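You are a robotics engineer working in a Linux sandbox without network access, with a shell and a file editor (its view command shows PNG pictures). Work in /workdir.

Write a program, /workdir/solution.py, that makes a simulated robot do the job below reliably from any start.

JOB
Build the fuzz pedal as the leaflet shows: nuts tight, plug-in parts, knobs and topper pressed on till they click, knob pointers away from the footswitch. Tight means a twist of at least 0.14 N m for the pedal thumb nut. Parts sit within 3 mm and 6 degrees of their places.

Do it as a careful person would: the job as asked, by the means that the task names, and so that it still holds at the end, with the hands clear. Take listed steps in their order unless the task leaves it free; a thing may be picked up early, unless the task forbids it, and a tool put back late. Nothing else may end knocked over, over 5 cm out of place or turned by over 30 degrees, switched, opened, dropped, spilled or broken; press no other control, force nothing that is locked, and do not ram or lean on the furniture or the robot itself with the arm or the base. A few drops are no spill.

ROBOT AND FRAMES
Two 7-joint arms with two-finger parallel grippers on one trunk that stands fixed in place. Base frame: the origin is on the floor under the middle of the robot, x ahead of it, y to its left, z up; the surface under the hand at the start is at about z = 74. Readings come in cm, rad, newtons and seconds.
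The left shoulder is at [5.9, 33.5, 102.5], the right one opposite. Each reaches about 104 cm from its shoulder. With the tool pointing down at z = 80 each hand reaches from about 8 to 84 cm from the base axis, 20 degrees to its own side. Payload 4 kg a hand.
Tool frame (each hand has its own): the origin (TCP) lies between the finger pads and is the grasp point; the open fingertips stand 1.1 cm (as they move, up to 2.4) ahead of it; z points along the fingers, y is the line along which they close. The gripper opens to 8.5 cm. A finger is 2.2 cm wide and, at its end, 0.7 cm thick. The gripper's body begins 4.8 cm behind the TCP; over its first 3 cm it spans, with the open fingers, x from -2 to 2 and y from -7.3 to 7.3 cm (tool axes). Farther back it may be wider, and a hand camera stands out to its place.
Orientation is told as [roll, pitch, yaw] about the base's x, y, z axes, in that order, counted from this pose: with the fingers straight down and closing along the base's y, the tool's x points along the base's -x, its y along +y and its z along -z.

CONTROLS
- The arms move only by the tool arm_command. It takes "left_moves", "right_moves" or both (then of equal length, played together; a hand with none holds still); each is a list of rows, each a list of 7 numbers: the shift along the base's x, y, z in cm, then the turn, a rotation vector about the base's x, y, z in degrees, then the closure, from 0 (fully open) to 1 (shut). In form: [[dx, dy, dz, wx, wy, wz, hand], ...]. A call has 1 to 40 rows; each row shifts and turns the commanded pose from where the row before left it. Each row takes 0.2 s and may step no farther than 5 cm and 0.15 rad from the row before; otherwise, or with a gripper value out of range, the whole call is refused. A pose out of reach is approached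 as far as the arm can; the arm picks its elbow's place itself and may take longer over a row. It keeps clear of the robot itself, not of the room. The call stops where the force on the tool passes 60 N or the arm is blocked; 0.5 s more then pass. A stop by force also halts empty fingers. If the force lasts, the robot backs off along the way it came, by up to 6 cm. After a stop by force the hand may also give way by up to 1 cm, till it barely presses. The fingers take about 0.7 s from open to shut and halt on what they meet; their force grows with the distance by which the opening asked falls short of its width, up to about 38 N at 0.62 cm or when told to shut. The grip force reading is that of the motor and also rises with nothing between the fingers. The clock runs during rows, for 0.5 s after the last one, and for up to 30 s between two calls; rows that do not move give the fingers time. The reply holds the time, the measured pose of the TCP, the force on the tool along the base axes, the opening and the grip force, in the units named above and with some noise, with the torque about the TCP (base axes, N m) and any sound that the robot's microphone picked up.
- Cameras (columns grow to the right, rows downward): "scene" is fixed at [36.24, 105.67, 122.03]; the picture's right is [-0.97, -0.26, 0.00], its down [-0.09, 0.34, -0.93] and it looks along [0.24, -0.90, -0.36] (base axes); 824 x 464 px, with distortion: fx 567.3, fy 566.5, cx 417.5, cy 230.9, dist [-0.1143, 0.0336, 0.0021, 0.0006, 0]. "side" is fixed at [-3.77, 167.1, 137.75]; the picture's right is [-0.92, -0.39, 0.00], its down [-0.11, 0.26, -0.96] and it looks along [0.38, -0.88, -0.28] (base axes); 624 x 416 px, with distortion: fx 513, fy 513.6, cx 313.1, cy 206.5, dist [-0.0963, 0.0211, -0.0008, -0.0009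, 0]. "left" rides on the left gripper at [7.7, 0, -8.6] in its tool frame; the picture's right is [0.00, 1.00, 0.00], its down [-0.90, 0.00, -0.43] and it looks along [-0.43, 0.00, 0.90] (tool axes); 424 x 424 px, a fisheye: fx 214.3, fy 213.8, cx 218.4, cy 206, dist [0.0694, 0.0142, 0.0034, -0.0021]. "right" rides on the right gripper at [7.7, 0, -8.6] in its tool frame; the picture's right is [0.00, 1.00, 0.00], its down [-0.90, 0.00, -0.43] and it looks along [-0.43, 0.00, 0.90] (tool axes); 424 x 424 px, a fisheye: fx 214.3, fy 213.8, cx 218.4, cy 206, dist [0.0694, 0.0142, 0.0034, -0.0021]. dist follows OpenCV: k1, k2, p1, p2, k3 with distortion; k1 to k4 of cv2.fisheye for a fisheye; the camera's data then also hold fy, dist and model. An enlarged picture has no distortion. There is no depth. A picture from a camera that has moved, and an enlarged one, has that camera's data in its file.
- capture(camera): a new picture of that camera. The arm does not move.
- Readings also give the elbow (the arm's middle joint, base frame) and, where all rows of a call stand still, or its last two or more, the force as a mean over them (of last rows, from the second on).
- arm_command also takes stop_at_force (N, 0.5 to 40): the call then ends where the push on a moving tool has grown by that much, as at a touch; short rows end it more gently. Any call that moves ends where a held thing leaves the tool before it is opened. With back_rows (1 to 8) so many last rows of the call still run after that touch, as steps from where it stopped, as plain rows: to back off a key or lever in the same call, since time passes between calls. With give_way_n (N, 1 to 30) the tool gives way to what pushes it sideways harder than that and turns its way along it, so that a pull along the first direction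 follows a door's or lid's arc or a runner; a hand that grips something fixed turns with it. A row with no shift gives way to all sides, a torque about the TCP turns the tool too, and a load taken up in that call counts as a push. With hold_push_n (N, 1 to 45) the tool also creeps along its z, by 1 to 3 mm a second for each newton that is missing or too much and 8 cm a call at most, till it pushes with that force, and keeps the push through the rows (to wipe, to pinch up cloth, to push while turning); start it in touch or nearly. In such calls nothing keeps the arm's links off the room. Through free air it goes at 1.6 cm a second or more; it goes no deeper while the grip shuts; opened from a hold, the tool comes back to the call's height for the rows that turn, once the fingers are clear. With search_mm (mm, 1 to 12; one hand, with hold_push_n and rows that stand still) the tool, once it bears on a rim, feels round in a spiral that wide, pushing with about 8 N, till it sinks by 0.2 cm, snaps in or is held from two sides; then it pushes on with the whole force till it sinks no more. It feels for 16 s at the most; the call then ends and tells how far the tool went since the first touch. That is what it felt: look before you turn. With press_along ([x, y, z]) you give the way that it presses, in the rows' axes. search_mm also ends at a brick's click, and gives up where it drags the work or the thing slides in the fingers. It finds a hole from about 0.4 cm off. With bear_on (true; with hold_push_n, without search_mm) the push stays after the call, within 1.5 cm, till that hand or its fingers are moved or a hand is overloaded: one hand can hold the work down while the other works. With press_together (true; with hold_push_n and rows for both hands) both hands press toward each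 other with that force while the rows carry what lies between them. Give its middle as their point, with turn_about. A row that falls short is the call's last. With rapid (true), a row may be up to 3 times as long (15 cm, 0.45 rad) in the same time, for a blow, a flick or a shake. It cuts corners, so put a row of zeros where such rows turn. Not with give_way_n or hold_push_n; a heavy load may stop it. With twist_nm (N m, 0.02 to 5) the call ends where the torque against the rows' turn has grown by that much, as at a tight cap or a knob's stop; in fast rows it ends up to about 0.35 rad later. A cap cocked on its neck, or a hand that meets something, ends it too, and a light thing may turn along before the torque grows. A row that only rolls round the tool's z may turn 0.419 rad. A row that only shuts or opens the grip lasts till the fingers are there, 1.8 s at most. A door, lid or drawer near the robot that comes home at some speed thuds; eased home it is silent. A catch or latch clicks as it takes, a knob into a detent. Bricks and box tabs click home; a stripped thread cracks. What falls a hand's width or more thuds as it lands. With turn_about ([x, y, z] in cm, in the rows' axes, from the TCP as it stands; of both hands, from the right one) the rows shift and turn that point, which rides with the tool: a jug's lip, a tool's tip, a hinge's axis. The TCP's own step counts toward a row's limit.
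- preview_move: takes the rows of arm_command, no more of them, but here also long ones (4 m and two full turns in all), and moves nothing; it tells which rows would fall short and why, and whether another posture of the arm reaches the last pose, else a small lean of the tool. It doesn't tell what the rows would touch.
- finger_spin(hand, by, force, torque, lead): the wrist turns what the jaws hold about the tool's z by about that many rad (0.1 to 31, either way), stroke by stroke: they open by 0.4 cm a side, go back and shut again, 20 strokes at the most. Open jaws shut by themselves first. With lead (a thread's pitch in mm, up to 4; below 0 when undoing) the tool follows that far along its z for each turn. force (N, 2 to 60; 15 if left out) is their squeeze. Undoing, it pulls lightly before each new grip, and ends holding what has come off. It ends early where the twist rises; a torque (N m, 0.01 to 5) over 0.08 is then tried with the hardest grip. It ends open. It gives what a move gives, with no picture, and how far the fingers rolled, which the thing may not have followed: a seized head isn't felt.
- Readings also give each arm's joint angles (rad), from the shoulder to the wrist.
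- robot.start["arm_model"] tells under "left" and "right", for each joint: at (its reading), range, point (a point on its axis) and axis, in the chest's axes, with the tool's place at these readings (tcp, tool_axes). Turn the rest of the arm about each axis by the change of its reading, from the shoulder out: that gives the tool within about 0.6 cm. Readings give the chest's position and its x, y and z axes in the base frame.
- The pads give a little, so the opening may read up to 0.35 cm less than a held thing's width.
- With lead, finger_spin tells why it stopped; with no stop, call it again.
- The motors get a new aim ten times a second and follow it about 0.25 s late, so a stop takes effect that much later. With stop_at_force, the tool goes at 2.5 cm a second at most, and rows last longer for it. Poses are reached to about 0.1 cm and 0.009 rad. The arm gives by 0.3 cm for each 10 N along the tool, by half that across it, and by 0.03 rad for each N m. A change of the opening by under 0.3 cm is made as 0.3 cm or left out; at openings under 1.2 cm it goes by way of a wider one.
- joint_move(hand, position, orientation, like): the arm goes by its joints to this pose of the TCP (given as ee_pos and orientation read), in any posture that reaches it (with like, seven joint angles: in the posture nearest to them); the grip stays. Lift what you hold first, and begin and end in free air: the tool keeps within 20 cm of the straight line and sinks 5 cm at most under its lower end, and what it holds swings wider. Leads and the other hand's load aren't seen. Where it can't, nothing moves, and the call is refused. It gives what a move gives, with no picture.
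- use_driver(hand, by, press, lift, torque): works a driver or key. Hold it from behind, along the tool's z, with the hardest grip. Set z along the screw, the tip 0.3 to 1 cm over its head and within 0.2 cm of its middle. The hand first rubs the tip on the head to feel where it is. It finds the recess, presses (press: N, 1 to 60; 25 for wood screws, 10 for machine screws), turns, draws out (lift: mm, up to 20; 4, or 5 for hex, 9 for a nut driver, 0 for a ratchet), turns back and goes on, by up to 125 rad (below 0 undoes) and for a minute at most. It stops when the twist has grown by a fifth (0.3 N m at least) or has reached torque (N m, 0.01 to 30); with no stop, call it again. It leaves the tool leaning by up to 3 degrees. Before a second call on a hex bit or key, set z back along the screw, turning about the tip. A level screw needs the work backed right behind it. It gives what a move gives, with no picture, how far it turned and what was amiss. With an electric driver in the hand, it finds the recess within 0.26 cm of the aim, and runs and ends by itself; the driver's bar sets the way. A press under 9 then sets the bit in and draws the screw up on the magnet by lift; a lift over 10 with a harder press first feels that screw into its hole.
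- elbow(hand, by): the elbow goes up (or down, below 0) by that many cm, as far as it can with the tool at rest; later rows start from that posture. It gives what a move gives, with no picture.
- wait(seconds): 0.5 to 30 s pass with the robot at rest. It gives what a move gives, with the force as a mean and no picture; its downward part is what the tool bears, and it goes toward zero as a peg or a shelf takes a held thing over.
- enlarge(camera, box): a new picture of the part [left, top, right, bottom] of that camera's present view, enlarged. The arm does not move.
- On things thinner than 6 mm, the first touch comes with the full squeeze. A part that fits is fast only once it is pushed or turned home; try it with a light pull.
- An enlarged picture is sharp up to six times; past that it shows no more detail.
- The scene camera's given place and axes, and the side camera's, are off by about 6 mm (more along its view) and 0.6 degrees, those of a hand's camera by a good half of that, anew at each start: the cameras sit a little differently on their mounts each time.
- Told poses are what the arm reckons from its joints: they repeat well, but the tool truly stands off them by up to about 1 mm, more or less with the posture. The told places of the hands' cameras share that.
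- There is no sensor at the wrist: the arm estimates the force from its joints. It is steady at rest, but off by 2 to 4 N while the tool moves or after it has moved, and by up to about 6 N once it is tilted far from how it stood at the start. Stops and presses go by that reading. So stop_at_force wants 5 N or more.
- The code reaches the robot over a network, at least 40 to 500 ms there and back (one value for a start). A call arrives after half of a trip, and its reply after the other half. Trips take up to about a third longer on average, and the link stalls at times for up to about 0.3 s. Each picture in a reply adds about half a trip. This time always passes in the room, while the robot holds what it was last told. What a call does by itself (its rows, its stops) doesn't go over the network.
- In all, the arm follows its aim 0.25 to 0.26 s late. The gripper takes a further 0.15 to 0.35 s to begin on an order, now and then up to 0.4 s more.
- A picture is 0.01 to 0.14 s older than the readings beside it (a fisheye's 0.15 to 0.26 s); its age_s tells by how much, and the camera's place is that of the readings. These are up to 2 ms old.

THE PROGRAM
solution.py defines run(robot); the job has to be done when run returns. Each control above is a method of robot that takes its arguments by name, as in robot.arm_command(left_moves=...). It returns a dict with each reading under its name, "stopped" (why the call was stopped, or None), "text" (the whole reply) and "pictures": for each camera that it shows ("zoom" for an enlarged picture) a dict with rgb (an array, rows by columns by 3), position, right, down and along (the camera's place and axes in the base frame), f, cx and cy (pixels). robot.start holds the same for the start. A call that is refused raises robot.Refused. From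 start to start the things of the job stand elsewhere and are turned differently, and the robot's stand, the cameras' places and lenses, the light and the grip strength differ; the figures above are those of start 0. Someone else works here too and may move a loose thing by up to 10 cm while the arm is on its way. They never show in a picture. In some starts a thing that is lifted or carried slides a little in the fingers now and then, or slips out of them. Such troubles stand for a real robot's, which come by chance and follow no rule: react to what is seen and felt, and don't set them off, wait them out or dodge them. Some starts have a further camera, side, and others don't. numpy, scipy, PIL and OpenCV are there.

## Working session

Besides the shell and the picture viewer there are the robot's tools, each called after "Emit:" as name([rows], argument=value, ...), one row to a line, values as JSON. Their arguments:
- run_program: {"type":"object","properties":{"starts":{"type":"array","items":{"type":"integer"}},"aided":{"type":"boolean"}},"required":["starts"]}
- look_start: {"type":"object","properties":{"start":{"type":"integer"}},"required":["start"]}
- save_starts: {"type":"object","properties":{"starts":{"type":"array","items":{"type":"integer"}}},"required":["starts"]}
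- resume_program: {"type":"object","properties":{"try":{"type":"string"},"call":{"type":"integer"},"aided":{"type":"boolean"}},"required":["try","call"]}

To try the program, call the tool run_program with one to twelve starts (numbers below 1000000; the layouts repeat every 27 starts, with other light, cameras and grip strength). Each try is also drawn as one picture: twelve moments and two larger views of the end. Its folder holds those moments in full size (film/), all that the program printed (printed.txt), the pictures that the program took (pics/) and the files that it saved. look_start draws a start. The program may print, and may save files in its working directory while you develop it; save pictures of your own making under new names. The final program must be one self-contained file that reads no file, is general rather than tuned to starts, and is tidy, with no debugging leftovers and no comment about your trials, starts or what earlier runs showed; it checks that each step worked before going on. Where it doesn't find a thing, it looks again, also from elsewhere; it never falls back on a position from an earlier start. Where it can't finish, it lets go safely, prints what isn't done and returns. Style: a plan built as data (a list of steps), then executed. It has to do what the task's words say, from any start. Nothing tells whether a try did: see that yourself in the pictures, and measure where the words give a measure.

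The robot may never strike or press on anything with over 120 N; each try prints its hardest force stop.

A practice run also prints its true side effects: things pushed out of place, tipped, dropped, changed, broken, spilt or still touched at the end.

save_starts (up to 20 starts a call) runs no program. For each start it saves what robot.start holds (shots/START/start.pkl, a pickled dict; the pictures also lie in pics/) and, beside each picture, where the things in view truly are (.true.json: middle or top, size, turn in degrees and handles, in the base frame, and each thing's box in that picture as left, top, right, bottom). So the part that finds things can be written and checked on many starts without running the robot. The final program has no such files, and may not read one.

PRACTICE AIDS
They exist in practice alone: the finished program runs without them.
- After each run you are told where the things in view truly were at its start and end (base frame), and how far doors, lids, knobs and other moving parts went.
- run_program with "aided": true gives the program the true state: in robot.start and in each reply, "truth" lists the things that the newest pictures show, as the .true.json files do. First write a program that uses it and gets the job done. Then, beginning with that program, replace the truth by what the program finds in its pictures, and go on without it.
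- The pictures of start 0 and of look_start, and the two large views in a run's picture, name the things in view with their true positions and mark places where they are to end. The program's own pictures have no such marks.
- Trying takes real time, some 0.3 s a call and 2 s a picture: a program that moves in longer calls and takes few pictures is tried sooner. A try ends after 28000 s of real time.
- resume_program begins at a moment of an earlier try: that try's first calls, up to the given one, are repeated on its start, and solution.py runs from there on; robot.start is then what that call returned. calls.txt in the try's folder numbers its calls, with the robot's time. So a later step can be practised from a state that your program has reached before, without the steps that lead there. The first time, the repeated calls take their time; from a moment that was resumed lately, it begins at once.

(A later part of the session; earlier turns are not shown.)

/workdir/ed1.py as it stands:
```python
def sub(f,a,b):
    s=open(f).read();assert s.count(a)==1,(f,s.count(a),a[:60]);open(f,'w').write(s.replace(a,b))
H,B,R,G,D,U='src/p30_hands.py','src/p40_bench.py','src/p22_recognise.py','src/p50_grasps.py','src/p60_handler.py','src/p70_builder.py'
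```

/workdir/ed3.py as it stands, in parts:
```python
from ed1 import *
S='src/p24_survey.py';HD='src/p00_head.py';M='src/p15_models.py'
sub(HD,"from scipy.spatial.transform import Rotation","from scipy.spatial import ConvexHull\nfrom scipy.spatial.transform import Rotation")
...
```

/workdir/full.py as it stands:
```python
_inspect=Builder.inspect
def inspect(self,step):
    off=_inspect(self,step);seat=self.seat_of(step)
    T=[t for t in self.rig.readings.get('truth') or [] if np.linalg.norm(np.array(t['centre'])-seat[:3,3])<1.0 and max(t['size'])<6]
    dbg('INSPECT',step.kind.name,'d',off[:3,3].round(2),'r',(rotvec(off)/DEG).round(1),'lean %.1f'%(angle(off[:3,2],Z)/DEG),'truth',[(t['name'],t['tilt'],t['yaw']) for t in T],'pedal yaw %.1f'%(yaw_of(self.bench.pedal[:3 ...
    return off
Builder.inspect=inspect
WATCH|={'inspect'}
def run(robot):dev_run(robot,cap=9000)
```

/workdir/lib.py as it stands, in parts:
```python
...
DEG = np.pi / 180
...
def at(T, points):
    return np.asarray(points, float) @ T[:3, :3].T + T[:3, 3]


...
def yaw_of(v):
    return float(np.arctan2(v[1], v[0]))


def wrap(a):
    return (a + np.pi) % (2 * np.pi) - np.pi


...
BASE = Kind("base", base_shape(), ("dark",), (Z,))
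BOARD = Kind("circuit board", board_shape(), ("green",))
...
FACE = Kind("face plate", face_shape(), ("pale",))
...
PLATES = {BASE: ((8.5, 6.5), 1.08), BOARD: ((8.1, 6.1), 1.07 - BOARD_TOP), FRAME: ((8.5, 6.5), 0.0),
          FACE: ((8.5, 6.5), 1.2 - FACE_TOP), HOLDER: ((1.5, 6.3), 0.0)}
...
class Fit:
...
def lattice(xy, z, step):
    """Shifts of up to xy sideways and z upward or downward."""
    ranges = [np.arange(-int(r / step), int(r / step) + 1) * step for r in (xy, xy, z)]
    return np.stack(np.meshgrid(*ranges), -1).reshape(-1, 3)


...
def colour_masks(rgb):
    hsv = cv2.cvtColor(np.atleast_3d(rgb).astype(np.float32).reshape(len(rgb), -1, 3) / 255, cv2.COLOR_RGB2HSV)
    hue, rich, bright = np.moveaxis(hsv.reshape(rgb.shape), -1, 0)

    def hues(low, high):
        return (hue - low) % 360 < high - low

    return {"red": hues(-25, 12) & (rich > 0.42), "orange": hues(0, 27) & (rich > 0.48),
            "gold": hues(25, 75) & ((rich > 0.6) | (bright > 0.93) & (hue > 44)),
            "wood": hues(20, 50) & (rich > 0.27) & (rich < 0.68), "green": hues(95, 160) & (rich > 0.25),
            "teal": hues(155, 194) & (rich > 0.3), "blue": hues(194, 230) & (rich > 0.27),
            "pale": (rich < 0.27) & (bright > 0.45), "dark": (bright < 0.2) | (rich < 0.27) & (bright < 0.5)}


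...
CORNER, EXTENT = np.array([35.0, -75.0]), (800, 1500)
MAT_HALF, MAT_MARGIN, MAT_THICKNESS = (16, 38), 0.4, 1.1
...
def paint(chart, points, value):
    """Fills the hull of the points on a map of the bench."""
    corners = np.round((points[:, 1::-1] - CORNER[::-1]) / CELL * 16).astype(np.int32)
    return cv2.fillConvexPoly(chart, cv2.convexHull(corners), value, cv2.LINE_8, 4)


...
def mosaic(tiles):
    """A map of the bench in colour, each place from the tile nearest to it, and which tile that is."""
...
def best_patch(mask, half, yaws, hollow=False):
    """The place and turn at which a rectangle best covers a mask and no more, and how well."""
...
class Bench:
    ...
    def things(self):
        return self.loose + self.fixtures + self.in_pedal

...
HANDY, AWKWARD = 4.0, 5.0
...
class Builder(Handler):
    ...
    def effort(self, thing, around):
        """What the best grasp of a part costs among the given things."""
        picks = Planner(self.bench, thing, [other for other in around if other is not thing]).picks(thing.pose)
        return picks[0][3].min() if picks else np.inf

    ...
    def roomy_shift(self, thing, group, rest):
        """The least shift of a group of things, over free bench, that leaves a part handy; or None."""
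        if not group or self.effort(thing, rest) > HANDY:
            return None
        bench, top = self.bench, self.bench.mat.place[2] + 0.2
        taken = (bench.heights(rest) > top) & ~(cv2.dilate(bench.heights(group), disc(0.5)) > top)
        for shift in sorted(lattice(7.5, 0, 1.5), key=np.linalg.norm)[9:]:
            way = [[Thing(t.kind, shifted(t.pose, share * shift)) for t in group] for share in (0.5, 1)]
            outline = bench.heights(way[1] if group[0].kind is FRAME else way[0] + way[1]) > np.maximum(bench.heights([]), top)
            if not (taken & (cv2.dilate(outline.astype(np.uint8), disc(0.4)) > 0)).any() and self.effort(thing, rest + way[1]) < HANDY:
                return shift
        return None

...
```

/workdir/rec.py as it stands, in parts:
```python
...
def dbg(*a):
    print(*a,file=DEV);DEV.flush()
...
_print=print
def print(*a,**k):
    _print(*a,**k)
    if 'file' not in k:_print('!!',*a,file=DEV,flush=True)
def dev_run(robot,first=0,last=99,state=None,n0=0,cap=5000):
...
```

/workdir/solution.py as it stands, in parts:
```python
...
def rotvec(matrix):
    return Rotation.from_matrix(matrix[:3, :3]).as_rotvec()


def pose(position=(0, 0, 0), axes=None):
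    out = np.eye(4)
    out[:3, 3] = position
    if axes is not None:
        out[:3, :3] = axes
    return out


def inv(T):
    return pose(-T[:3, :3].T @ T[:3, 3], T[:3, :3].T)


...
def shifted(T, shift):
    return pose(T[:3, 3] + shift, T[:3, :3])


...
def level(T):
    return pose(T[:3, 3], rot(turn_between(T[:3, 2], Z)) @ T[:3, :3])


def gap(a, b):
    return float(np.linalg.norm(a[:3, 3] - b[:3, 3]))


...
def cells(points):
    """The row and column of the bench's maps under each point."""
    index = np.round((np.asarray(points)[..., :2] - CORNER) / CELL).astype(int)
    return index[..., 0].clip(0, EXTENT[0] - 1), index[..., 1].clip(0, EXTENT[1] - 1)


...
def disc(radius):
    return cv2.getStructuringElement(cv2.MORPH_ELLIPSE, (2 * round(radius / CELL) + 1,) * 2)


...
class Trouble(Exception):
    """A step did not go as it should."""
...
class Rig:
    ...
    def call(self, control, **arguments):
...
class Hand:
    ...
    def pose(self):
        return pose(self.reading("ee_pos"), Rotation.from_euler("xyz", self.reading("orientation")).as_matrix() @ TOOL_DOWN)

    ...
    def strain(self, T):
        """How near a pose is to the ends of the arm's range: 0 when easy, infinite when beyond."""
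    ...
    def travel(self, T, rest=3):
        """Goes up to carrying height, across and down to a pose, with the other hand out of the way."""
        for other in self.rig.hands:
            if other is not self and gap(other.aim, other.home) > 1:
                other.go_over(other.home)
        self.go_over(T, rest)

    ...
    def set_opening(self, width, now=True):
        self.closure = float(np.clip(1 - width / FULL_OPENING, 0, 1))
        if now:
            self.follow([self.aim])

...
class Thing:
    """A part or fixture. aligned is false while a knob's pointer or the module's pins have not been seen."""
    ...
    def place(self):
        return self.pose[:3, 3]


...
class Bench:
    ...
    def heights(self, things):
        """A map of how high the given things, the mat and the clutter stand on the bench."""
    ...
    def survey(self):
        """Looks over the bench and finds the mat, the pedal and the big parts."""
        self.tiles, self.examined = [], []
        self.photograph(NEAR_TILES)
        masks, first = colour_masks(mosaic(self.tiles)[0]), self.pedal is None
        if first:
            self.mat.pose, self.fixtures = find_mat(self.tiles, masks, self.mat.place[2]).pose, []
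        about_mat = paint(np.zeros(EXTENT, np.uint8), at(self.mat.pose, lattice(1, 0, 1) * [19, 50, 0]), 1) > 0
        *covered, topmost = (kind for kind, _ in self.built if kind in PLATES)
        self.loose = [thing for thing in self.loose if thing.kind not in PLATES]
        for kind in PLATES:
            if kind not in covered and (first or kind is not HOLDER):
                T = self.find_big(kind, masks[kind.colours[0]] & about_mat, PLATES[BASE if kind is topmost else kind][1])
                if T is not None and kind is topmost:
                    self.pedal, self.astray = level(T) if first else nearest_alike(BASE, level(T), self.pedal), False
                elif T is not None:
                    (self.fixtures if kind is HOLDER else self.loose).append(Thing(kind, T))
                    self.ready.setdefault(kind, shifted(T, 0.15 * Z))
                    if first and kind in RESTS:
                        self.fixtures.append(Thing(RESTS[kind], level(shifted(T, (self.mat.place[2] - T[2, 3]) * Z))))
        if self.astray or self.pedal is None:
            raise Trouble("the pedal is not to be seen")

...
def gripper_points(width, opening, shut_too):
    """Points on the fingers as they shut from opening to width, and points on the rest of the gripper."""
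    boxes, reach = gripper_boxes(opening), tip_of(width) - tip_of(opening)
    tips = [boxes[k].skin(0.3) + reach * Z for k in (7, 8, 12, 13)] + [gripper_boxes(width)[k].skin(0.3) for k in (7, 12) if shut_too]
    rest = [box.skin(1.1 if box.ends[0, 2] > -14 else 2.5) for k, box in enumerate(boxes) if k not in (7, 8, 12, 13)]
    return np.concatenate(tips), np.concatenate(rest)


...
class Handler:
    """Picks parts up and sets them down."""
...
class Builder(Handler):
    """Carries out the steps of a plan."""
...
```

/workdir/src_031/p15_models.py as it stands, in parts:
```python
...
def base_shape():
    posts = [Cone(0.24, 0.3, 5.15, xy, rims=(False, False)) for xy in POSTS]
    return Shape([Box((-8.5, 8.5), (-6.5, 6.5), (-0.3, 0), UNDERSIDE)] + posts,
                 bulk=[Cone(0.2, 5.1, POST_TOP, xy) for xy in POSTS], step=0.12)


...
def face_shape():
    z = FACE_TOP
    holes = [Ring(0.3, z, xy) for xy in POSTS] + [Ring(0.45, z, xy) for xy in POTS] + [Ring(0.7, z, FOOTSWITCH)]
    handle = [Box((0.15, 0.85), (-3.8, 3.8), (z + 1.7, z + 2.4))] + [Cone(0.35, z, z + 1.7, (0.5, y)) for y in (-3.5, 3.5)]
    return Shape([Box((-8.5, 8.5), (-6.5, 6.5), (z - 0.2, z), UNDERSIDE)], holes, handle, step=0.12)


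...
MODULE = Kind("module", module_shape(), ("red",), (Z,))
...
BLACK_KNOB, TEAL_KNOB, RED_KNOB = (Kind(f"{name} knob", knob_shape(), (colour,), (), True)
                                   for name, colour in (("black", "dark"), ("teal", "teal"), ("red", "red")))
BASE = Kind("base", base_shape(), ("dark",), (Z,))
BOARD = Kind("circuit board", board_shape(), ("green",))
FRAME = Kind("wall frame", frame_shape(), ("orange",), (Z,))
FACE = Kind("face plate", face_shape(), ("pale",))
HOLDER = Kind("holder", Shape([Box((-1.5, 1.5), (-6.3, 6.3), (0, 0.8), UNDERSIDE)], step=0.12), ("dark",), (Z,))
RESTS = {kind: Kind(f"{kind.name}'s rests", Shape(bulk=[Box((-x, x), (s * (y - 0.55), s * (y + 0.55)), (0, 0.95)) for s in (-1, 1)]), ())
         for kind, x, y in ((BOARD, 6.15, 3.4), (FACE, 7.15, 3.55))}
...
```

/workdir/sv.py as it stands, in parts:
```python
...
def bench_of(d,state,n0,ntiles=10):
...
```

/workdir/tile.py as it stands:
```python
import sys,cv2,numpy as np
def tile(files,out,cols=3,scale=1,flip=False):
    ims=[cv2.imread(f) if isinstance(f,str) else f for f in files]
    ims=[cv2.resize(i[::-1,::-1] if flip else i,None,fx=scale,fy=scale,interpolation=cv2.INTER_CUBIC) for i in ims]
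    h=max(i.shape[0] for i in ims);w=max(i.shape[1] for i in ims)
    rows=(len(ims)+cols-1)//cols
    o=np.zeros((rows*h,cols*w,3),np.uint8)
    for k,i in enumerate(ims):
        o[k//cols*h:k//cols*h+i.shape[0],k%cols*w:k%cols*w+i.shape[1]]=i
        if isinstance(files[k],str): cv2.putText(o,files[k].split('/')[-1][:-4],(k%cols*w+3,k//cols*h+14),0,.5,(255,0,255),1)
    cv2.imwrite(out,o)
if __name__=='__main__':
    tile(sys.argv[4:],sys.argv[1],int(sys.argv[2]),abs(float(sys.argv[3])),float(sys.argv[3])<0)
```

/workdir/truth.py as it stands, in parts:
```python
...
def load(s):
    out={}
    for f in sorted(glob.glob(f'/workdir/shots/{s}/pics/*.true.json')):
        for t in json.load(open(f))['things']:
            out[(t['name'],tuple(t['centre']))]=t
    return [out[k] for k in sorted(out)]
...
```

View /workdir/pics/a.png

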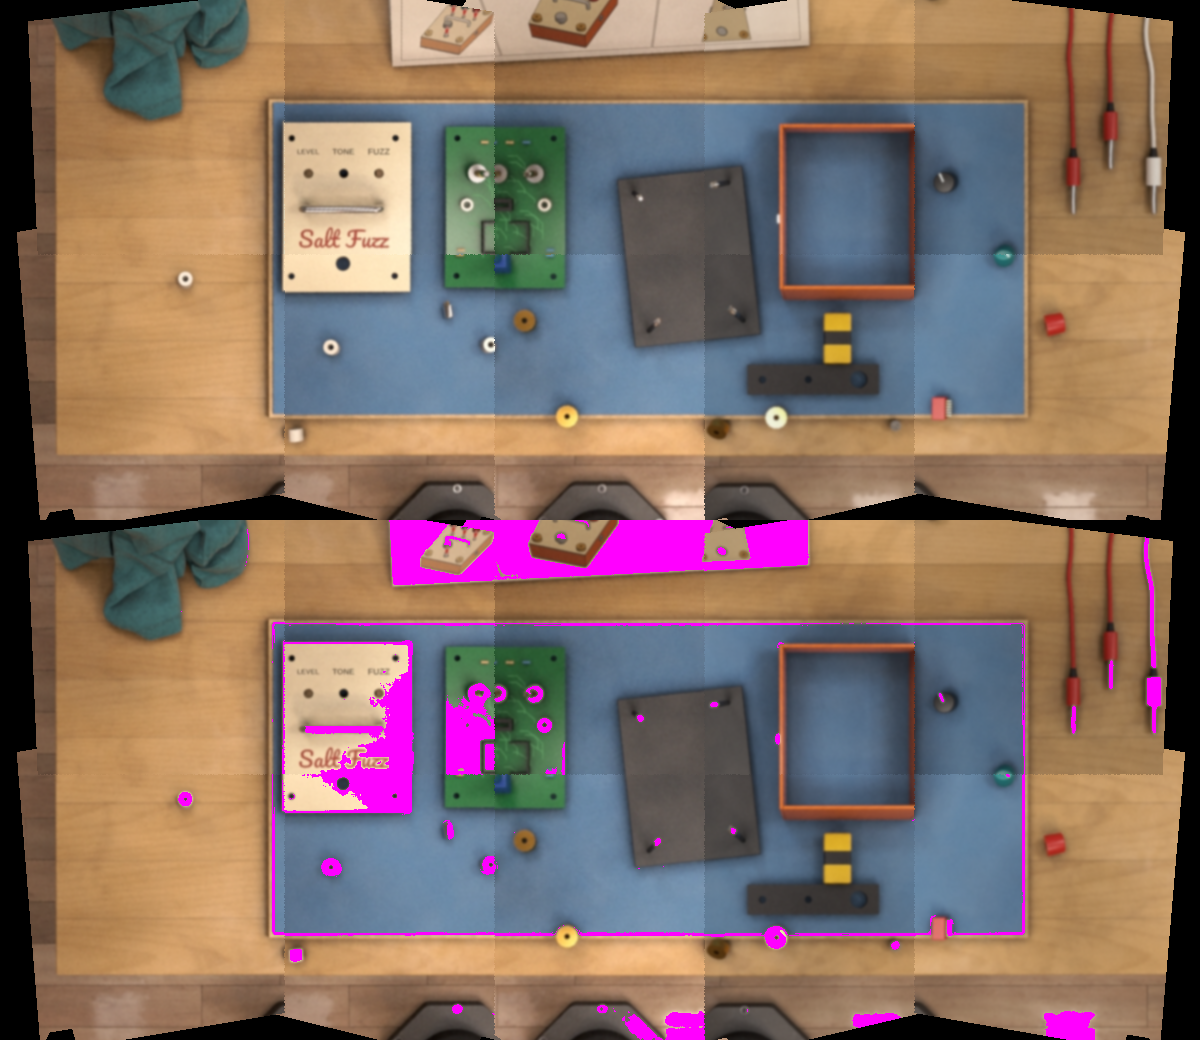

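```bash
cd /workdir && cat > t68.py <<'EOF'
from dv import *
from sv import bench_of
import os
def hsv(rgb):return cv2.cvtColor(rgb.astype(np.float32)/255,cv2.COLOR_RGB2HSV)
store={}
for D in sorted(glob.glob('runs/02[89]_*')+glob.glob('runs/031_*')):
    st='2' if '155' not in D else 'S296'
    if not os.path.exists(f'{D}/state{st}.pkl'):continue
    try:B=bench_of(D,st,0)
    except Exception as e:print(D,e);continue
    rgb,src=mosaic(B.tiles);H=hsv(rgb);row=[];things={t.kind:t.pose for t in B.loose+B.fixtures};things[BASE]=B.pedal
    store[D]=(cv2.imencode('.png',rgb)[1],B.mat.pose,{k.name:T for k,T in things.items() if k in PLATES})
    for k in (FACE,BOARD,BASE):
        m=paint(np.zeros(EXTENT,np.uint8),at(things[k],lattice(1,0,1)*[7,5,0]),1)>0;h=H[m]
        row.append(f"{k.name[:4]} h{np.median(h[:,0]):3.0f} s{np.quantile(h[:,1],.2):.2f}-{np.quantile(h[:,1],.8):.2f} v{np.quantile(h[:,2],.2):.2f}-{np.quantile(h[:,2],.8):.2f}")
    m=(paint(np.zeros(EXTENT,np.uint8),at(B.mat.pose,lattice(1,0,1)*[18,48,0]),1)>0)&~(paint(np.zeros(EXTENT,np.uint8),at(B.mat.pose,lattice(1,0,1)*[17,39,0]),1)>0);h=H[m]
    row.append(f"wood h{np.median(h[:,0]):3.0f} s{np.quantile(h[:,1],.2):.2f}-{np.quantile(h[:,1],.8):.2f} v{np.median(h[:,2]):.2f}")
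    m=paint(np.zeros(EXTENT,np.uint8),at(B.mat.pose,lattice(1,0,1)*[5,36,0]+[-10,0,0]),1)>0;h=H[m]
    row.append(f"mat h{np.median(h[:,0]):3.0f} s{np.quantile(h[:,1],.3):.2f}")
    print(D[5:],*row,sep=' | ',flush=True)
pickle.dump(store,open('mosaics.pkl','wb'))
EOF
python3 t68.py
```

```text
028_start0 | face h 53 s0.10-0.14 v0.70-0.90 | circ h140 s0.24-0.55 v0.41-0.56 | base h206 s0.07-0.08 v0.30-0.35 | wood h 36 s0.40-0.47 v0.69 | mat h210 s0.41
028_start1 | face h 43 s0.13-0.19 v0.84-0.96 | circ h133 s0.26-0.50 v0.36-0.50 | base h 60 s0.01-0.02 v0.32-0.35 | wood h 34 s0.41-0.46 v0.77 | mat h209 s0.40
028_start15 | face h 43 s0.15-0.22 v0.76-0.91 | circ h136 s0.21-0.52 v0.40-0.60 | base h210 s0.01-0.02 v0.27-0.35 | wood h 34 s0.44-0.48 v0.67 | mat h210 s0.40
028_start20 | face h 37 s0.20-0.24 v0.72-0.88 | circ h133 s0.22-0.51 v0.36-0.51 | base h 30 s0.03-0.07 v0.29-0.35 | wood h 33 s0.45-0.49 v0.71 | mat h210 s0.37
028_start21 | face h 40 s0.14-0.27 v0.89-0.99 | circ h125 s0.19-0.49 v0.49-0.64 | base h 25 s0.09-0.11 v0.36-0.43 | wood h 33 s0.44-0.51 v0.85 | mat h209 s0.34
028_start24 | face h 53 s0.08-0.17 v0.90-1.00 | circ h138 s0.23-0.50 v0.51-0.76 | base h200 s0.02-0.04 v0.40-0.43 | wood h 36 s0.38-0.43 v0.83 | mat h209 s0.42
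028_start25 | face h 52 s0.14-0.23 v0.89-1.00 | circ h131 s0.31-0.51 v0.39-0.54 | base h 72 s0.05-0.08 v0.29-0.36 | wood h 34 s0.46-0.50 v0.75 | mat h207 s0.37
028_start26 | face h 40 s0.17-0.23 v0.66-0.81 | circ h132 s0.20-0.50 v0.35-0.50 | base h  0 s0.01-0.03 v0.24-0.27 | wood h 33 s0.46-0.49 v0.67 | mat h210 s0.38
028_start3 | face h 46 s0.19-0.24 v0.68-0.82 | circ h132 s0.27-0.53 v0.32-0.46 | base h 60 s0.03-0.07 v0.27-0.30 | wood h 34 s0.46-0.52 v0.72 | mat h208 s0.34
028_start5 | face h 37 s0.07-0.20 v0.84-1.00 | circ h138 s0.20-0.51 v0.43-0.60 | base h280 s0.03-0.05 v0.27-0.33 | wood h 32 s0.43-0.46 v0.76 | mat h213 s0.41
029_start110 | face h 44 s0.07-0.18 v0.83-0.96 | circ h134 s0.17-0.50 v0.51-0.73 | base h300 s0.02-0.03 v0.35-0.43 | wood h 32 s0.42-0.49 v0.76 | mat h211 s0.35
029_start112 | face h 49 s0.04-0.15 v0.92-1.00 | circ h131 s0.16-0.45 v0.53-0.75 | base h340 s0.04-0.05 v0.35-0.42 | wood h 32 s0.42-0.47 v0.91 | mat h212 s0.37
029_start114 | face h 37 s0.25-0.28 v0.84-0.99 | circ h122 s0.26-0.47 v0.33-0.47 | base h 30 s0.10-0.12 v0.29-0.33 | wood h 32 s0.48-0.52 v0.74 | mat h209 s0.34
029_start115 | face h 37 s0.14-0.23 v0.83-0.95 | circ h121 s0.16-0.47 v0.49-0.70 | base h 15 s0.06-0.08 v0.35-0.44 | wood h 32 s0.42-0.49 v0.84 | mat h211 s0.35
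029_start116 | face h 43 s0.14-0.22 v0.78-0.89 | circ h133 s0.25-0.51 v0.35-0.53 | base h 30 s0.02-0.04 v0.30-0.33 | wood h 34 s0.43-0.48 v0.72 | mat h208 s0.38
029_start117 | face h 43 s0.13-0.26 v0.87-1.00 | circ h128 s0.28-0.51 v0.47-0.63 | base h 24 s0.09-0.10 v0.37-0.43 | wood h 33 s0.48-0.51 v0.86 | mat h208 s0.33
029_start118 | face h 45 s0.18-0.22 v0.71-0.84 | circ h137 s0.30-0.55 v0.34-0.48 | base h180 s0.01-0.03 v0.26-0.32 | wood h 35 s0.42-0.47 v0.66 | mat h209 s0.41
029_start119 | face h 40 s0.21-0.26 v0.81-0.95 | circ h119 s0.21-0.49 v0.44-0.63 | base h 30 s0.08-0.09 v0.31-0.38 | wood h 32 s0.49-0.54 v0.76 | mat h208 s0.31
029_start120 | face h 40 s0.13-0.23 v0.78-0.90 | circ h128 s0.20-0.49 v0.40-0.58 | base h 22 s0.05-0.07 v0.33-0.40 | wood h 33 s0.44-0.48 v0.72 | mat h209 s0.37
029_start121 | face h 48 s0.16-0.24 v0.86-1.00 | circ h128 s0.30-0.51 v0.42-0.56 | base h 42 s0.07-0.09 v0.34-0.39 | wood h 35 s0.47-0.51 v0.84 | mat h204 s0.35
029_start129 | face h 40 s0.14-0.22 v0.86-1.00 | circ h126 s0.20-0.50 v0.46-0.62 | base h 12 s0.04-0.06 v0.33-0.40 | wood h 32 s0.46-0.48 v0.78 | mat h211 s0.38
029_start133 | face h 40 s0.19-0.24 v0.85-0.98 | circ h128 s0.28-0.52 v0.40-0.54 | base h 30 s0.06-0.08 v0.32-0.38 | wood h 33 s0.45-0.51 v0.82 | mat h208 s0.36
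031_start135 | face h 43 s0.10-0.22 v0.85-1.00 | circ h132 s0.20-0.49 v0.47-0.64 | base h 30 s0.01-0.03 v0.33-0.38 | wood h 34 s0.44-0.47 v0.77 | mat h209 s0.39
031_start138 | face h 43 s0.23-0.26 v0.80-0.98 | circ h127 s0.29-0.49 v0.34-0.52 | base h 40 s0.07-0.11 v0.27-0.36 | wood h 35 s0.48-0.53 v0.82 | mat h206 s0.33
031_start149 | face h 42 s0.22-0.25 v0.72-0.88 | circ h129 s0.29-0.51 v0.36-0.48 | base h 34 s0.07-0.10 v0.26-0.30 | wood h 35 s0.45-0.51 v0.72 | mat h207 s0.37
031_start151 | face h 39 s0.20-0.24 v0.71-0.91 | circ h124 s0.18-0.51 v0.39-0.55 | base h 20 s0.04-0.06 v0.27-0.32 | wood h 32 s0.47-0.51 v0.71 | mat h210 s0.36
031_start152 | face h 35 s0.22-0.26 v0.74-0.91 | circ h129 s0.20-0.49 v0.31-0.49 | base h 12 s0.06-0.08 v0.28-0.31 | wood h 31 s0.46-0.50 v0.70 | mat h211 s0.37
031_start153 | face h 36 s0.21-0.23 v0.77-0.97 | circ h125 s0.22-0.48 v0.39-0.52 | base h 10 s0.04-0.06 v0.28-0.36 | wood h 32 s0.45-0.49 v0.75 | mat h212 s0.38
031_start154 | face h 43 s0.19-0.25 v0.80-0.94 | circ h130 s0.20-0.53 v0.43-0.63 | base h 45 s0.03-0.05 v0.32-0.36 | wood h 34 s0.46-0.50 v0.69 | mat h207 s0.36
031_start155 | face h 34 s0.26-0.31 v0.80-0.98 | circ h124 s0.22-0.49 v0.34-0.53 | base h 20 s0.09-0.13 v0.31-0.37 | wood h 31 s0.48-0.52 v0.74 | mat h210 s0.33
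031_start157 | face h 46 s0.16-0.19 v0.80-0.92 | circ h134 s0.23-0.48 v0.39-0.55 | base h 30 s0.00-0.01 v0.28-0.32 | wood h 34 s0.46-0.50 v0.71 | mat h209 s0.37
031_start158 | face h 51 s0.00-0.14 v0.99-1.00 | circ h126 s0.17-0.50 v0.65-0.89 | base h 45 s0.05-0.06 v0.45-0.54 | wood h 37 s0.37-0.45 v0.95 | mat h206 s0.36
031_start159 | face h 41 s0.16-0.26 v0.80-0.96 | circ h126 s0.18-0.49 v0.44-0.60 | base h 30 s0.07-0.09 v0.32-0.36 | wood h 34 s0.44-0.49 v0.80 | mat h208 s0.36
031_start161 | face h 46 s0.20-0.25 v0.76-0.93 | circ h133 s0.26-0.51 v0.39-0.53 | base h 60 s0.04-0.06 v0.28-0.32 | wood h 34 s0.47-0.56 v0.73 | mat h207 s0.31
```

```bash
cd /workdir && cat > ed6.py <<'EOF'
from ed1 import *
M='src/p15_models.py'
sub(R,'''"green": hues(95, 160) & (rich > 0.25),''','''"green": hues(90, 165) & (rich > 0.15),''')
sub(R,'''"blue": hues(194, 230) & (rich > 0.27),
''','''"blue": hues(194, 230) & (rich > 0.23),
            "cream": (hues(15, 80) & (rich < 0.37) | (rich < 0.12)) & (bright > 0.58), "grey": (rich < 0.2) & (bright < 0.62),
''')
sub(M,'''base_shape(), ("dark",)''','''base_shape(), ("grey",)''')
sub(M,'''face_shape(), ("pale",)''','''face_shape(), ("cream",)''')
sub(M,'''step=0.12), ("dark",), (Z,))''','''step=0.12), ("grey",), (Z,))''')
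EOF
python3 ed6.py; python3 build.py; grep -n '"blue"\|"green"\|colours' src/*.py | cut -c1-150; cat > t69.py <<'EOF'
from dv import *
store=pickle.load(open('mosaics.pkl','rb'))
import collections
worst=collections.defaultdict(list)
for D,(png,mat,P) in store.items():
    rgb0=cv2.imdecode(png,1);about=paint(np.zeros(EXTENT,np.uint8),at(mat,lattice(1,0,1)*[19,50,0]),1)>0
    for gi,g in enumerate(((1,1,1),(1.03,1,.96),(.97,1,1.04),(1.1,1.1,1.1),(.88,.88,.88))):
        rgb=np.clip(rgb0*np.array(g),0,255).astype(np.uint8);masks=colour_masks(rgb)
        for k in PLATES:
            if k.name not in P:print(D,'no',k.name);continue
            cover,T=best_patch(masks[k.colours[0]]&about,PLATES[k][0],np.arange(-90,90,5)*DEG,k is FRAME)
            d=np.linalg.norm(T[:2,3]-P[k.name][:2,3]);y=abs(wrap(2*(yaw_of(T[:3,0])-yaw_of(P[k.name][:3,0])))/2)/DEG
            worst[k.name,gi].append((cover,d,y))
            if d>1.2 or y>6:print(D,g,k.name,'%.2f d%.1f y%.0f'%(cover,d,y))
        cover,T=best_patch(masks['blue'],np.subtract(MAT_HALF,MAT_MARGIN),np.arange(-20,21,2)*DEG)
        d=np.linalg.norm(T[:2,3]-mat[:2,3]);y=abs(yaw_of(T[:3,0])-yaw_of(mat[:3,0]))/DEG;worst['mat',gi].append((cover,d,y))
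for k,v in sorted(worst.items()):
    v=np.array(v);print(k,'cover min %.2f  d max %.2f  yaw max %.1f'%(v[:,0].min(),v[:,1].max(),v[:,2].max()))
EOF
python3 t69.py
```

```text
src/p15_models.py:60:    colours: tuple
src/p15_models.py:150:BOARD = Kind("circuit board", board_shape(), ("green",))
src/p15_models.py:156:MAT = Kind("mat", Shape(bulk=[Box((-16, 16), (-38, 38), (-1.1, 0))]), ("blue",))
src/p22_recognise.py:14:            "wood": hues(20, 50) & (rich > 0.27) & (rich < 0.68), "green": hues(90, 165) & (rich > 0.15),
src/p22_recognise.py:15:            "teal": hues(155, 194) & (rich > 0.3), "blue": hues(194, 230) & (rich > 0.23),
src/p22_recognise.py:21:    """How much of a part's outline is filled with its own colours."""
src/p22_recognise.py:22:    if not kind.colours:
src/p22_recognise.py:30:            shares.append(np.any([masks[c] for c in kind.colours], 0).mean())
src/p22_recognise.py:82:    """Fits a small part from a rough pose; the score also counts its hints and colours."""
src/p22_recognise.py:114:        if not kind.colours or seen[kind.colours[0]].mean() > 0.06:
src/p24_survey.py:129:    _, T = best_patch(masks["blue"], half, np.arange(-20, 21, 2) * DEG)
src/p40_bench.py:46:    colours: dict
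src/p40_bench.py:50:        share = max(sum(self.colours[colour] for colour in kind.colours) if kind.colours else 1 for kind in kinds)
src/p40_bench.py:153:                T = self.find_big(kind, masks[kind.colours[0]] & about_mat, PLATES[BASE if kind is topmost else kind][1])
runs/028_start25 (1, 1, 1) holder 0.89 d40.3 y90
runs/028_start25 (0.97, 1, 1.04) holder 0.89 d40.3 y90
runs/028_start25 (1.1, 1.1, 1.1) holder 0.89 d40.3 y90
runs/028_start25 (0.88, 0.88, 0.88) holder 0.89 d40.3 y90
runs/029_start119 (1.03, 1, 0.96) holder 0.66 d17.7 y90
runs/031_start149 (0.97, 1, 1.04) holder 0.89 d69.5 y90
runs/031_start161 (1.03, 1, 0.96) holder 0.75 d15.8 y90
('base', 0) cover min 0.91  d max 0.37  yaw max 1.2
('base', 1) cover min 0.80  d max 0.33  yaw max 1.2
('base', 2) cover min 0.91  d max 0.35  yaw max 1.2
('base', 3) cover min 0.91  d max 0.37  yaw max 1.2
('base', 4) cover min 0.91  d max 0.37  yaw max 1.2
('circuit board', 0) cover min 0.77  d max 0.43  yaw max 0.2
('circuit board', 1) cover min 0.79  d max 0.42  yaw max 0.2
('circuit board', 2) cover min 0.79  d max 0.43  yaw max 0.2
('circuit board', 3) cover min 0.77  d max 0.43  yaw max 0.2
('circuit board', 4) cover min 0.77  d max 0.43  yaw max 0.2
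('face plate', 0) cover min 0.81  d max 0.50  yaw max 0.3
('face plate', 1) cover min 0.82  d max 0.50  yaw max 0.3
('face plate', 2) cover min 0.79  d max 0.50  yaw max 0.3
('face plate', 3) cover min 0.81  d max 0.50  yaw max 0.3
('face plate', 4) cover min 0.80  d max 0.49  yaw max 0.3
('holder', 0) cover min 0.86  d max 40.34  yaw max 89.8
('holder', 1) cover min 0.66  d max 17.68  yaw max 90.0
('holder', 2) cover min 0.81  d max 69.51  yaw max 89.9
('holder', 3) cover min 0.86  d max 40.34  yaw max 89.8
('holder', 4) cover min 0.85  d max 40.34  yaw max 89.8
('mat', 0) cover min 0.58  d max 0.42  yaw max 0.3
('mat', 1) cover min 0.47  d max 0.42  yaw max 0.3
('mat', 2) cover min 0.62  d max 0.42  yaw max 0.3
('mat', 3) cover min 0.58  d max 0.42  yaw max 0.3
('mat', 4) cover min 0.58  d max 0.42  yaw max 0.3
('wall frame', 0) cover min 0.37  d max 0.83  yaw max 1.1
('wall frame', 1) cover min 0.42  d max 0.83  yaw max 1.1
('wall frame', 2) cover min 0.31  d max 0.79  yaw max 1.1
('wall frame', 3) cover min 0.38  d max 0.83  yaw max 1.1
('wall frame', 4) cover min 0.38  d max 0.83  yaw max 1.1
```

```bash
cd /workdir && cat > ed7.py <<'EOF'
from ed1 import *
M='src/p15_models.py'
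sub(M,'''step=0.12), ("grey",), (Z,))''','''step=0.12), ("dark",), (Z,))''')
sub(B,'''                    self.ready.setdefault(kind, shifted(T, 0.15 * Z))
                    if first and kind in RESTS:
                        self.fixtures.append(Thing(RESTS[kind], level(shifted(T, (self.mat.place[2] - T[2, 3]) * Z))))
''','''                    if kind in RESTS and (first or kind not in self.ready):
                        self.fixtures.append(Thing(RESTS[kind], level(shifted(T, (self.mat.place[2] - T[2, 3]) * Z))))
                    self.ready.setdefault(kind, shifted(T, 0.15 * Z))
''')
sub(U,'''        for shift in sorted(lattice(7.5, 0, 1.5), key=np.linalg.norm)[9:]:
''','''        for shift in sorted((shift for shift in lattice(7.5, 0, 1.5) if np.linalg.norm(shift) > 2.5), key=np.linalg.norm):
''')
EOF
python3 ed7.py
cat > fi2.py <<'EOF'
# dev only: opens the fingers on the way to practise the recovery
_follow=Hand.follow
_rng=np.random.default_rng(int.from_bytes(__import__('os').urandom(4),'little'));_DROPS={}
def _drop(self,poses,k):
    rows=[];prev=self.aim
    for i,T in enumerate((poses+[poses[-1]]*4)[:k+5]):
        rows.append([*map(float,T[:3,3]-prev[:3,3]),*map(float,rotvec(T[:3,:3]@prev[:3,:3].T)/DEG),self.closure if i<k else max(0.,1-(self.opening+2)/8.53)]);prev=T
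    r=self.rig.call('arm_command',**{f'{self.name}_moves':rows});self.aim=self.pose if r['stopped'] else prev
    _follow(self,[self.aim],3)
    dbg('DROP',self.load.kind.name,'at',poses[k][:3,3],'row',k,'of',len(poses));_print('dropped on purpose:',self.load.kind.name)
    return 'let fall for practice'
def follow(self,poses,rest=0,**o):
    poses=list(poses)
    if self.load and self.burdened and _s._getframe(1).f_code.co_name=='cross_to' and len(poses)>5 and gap(self.aim,poses[-1])>9:
        key=STEP[0]
        if not _DROPS.get(key) and _rng.random()<P_BIG:
            _DROPS[key]=1;return _drop(self,poses,int(_rng.integers(len(poses)//2-1,len(poses)-1)))
    return _follow(self,poses,rest,**o)
Hand.follow=follow
_pu=Handler.pick_up
def pick_up(self,thing,move):
    _pu(self,thing,move);key=STEP[0]
    if thing.kind in HEM and not _DROPS.get(key):
        _DROPS[key]=1;be=self.bench;hand=move.hand;r=thing.kind.shape.radius
        chart=cv2.dilate(be.heights(be.things),disc(r-.2));frames=[t for t in be.loose if t.kind is FRAME]
        for _ in range(60):
            p=_rng.uniform(-1,1,2)*[11,9]
            if frames and _rng.random()<.3:p=at(frames[0].pose,[*(_rng.choice([-1,1],2)*_rng.uniform(.75,.85)*[8.5,6.5]),0])
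            elif max(abs(p)-[8.5,6.5])<r+.8:p=at(be.pedal,[*p,0])
            else:continue
            if abs(chart[cells(p)]-be.mat.place[2])>.1:continue
            T=pose([*p[:2],be.mat.place[2]+r],thing.pose[:3,:3])
            if self.effort(Thing(thing.kind,T),be.things)<AWKWARD:continue
            tool=shifted(T,1.5*Z)@inv(hand.load.held);pts=np.concatenate(gripper_points(move.grip.width,move.grip.width+1.5,True));H=cv2.dilate(be.heights(be.things),disc(.6))
            q=at(tool,pts);tool=shifted(tool,max(0,(H[cells(q)]+.6-q[:,2]).max())*Z)
            if hand.strain(tool)>1.5:continue
            hand.travel(tool);hand.set_opening(hand.opening+1.2);dbg('DROP',thing.kind.name,'at',tool[:3,3]);_print('dropped on purpose:',thing.kind.name)
            raise Trouble('let fall for practice')
Handler.pick_up=pick_up
_mw=Builder.make_way
def make_way(self,kind):
    n=self.rig.robot.n;_mw(self,kind)
    if self.rig.robot.n>n:dbg('MADE WAY',kind.name,n,self.rig.robot.n);_print('made way for',kind.name)
Builder.make_way=make_way
STEP=[None];_perform=Builder.perform
def perform(self,step,later):
    STEP[0]=len(later);return _perform(self,step,later)
Builder.perform=perform
P_BIG=0.7;HEM=(MODULE,BLACK_KNOB)
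SKIP=(9,10,11,12,13,17,18,19,20,21,22,23,26,27,28,29)
def run(robot):dev_run(robot,cap=6000)
EOF
python3 build.py rec.py full.py fi2.py && python3 -c "
import os;os.chdir('/tmp');exec(open('/workdir/solution.py').read())"
```

```text
(no output)
```

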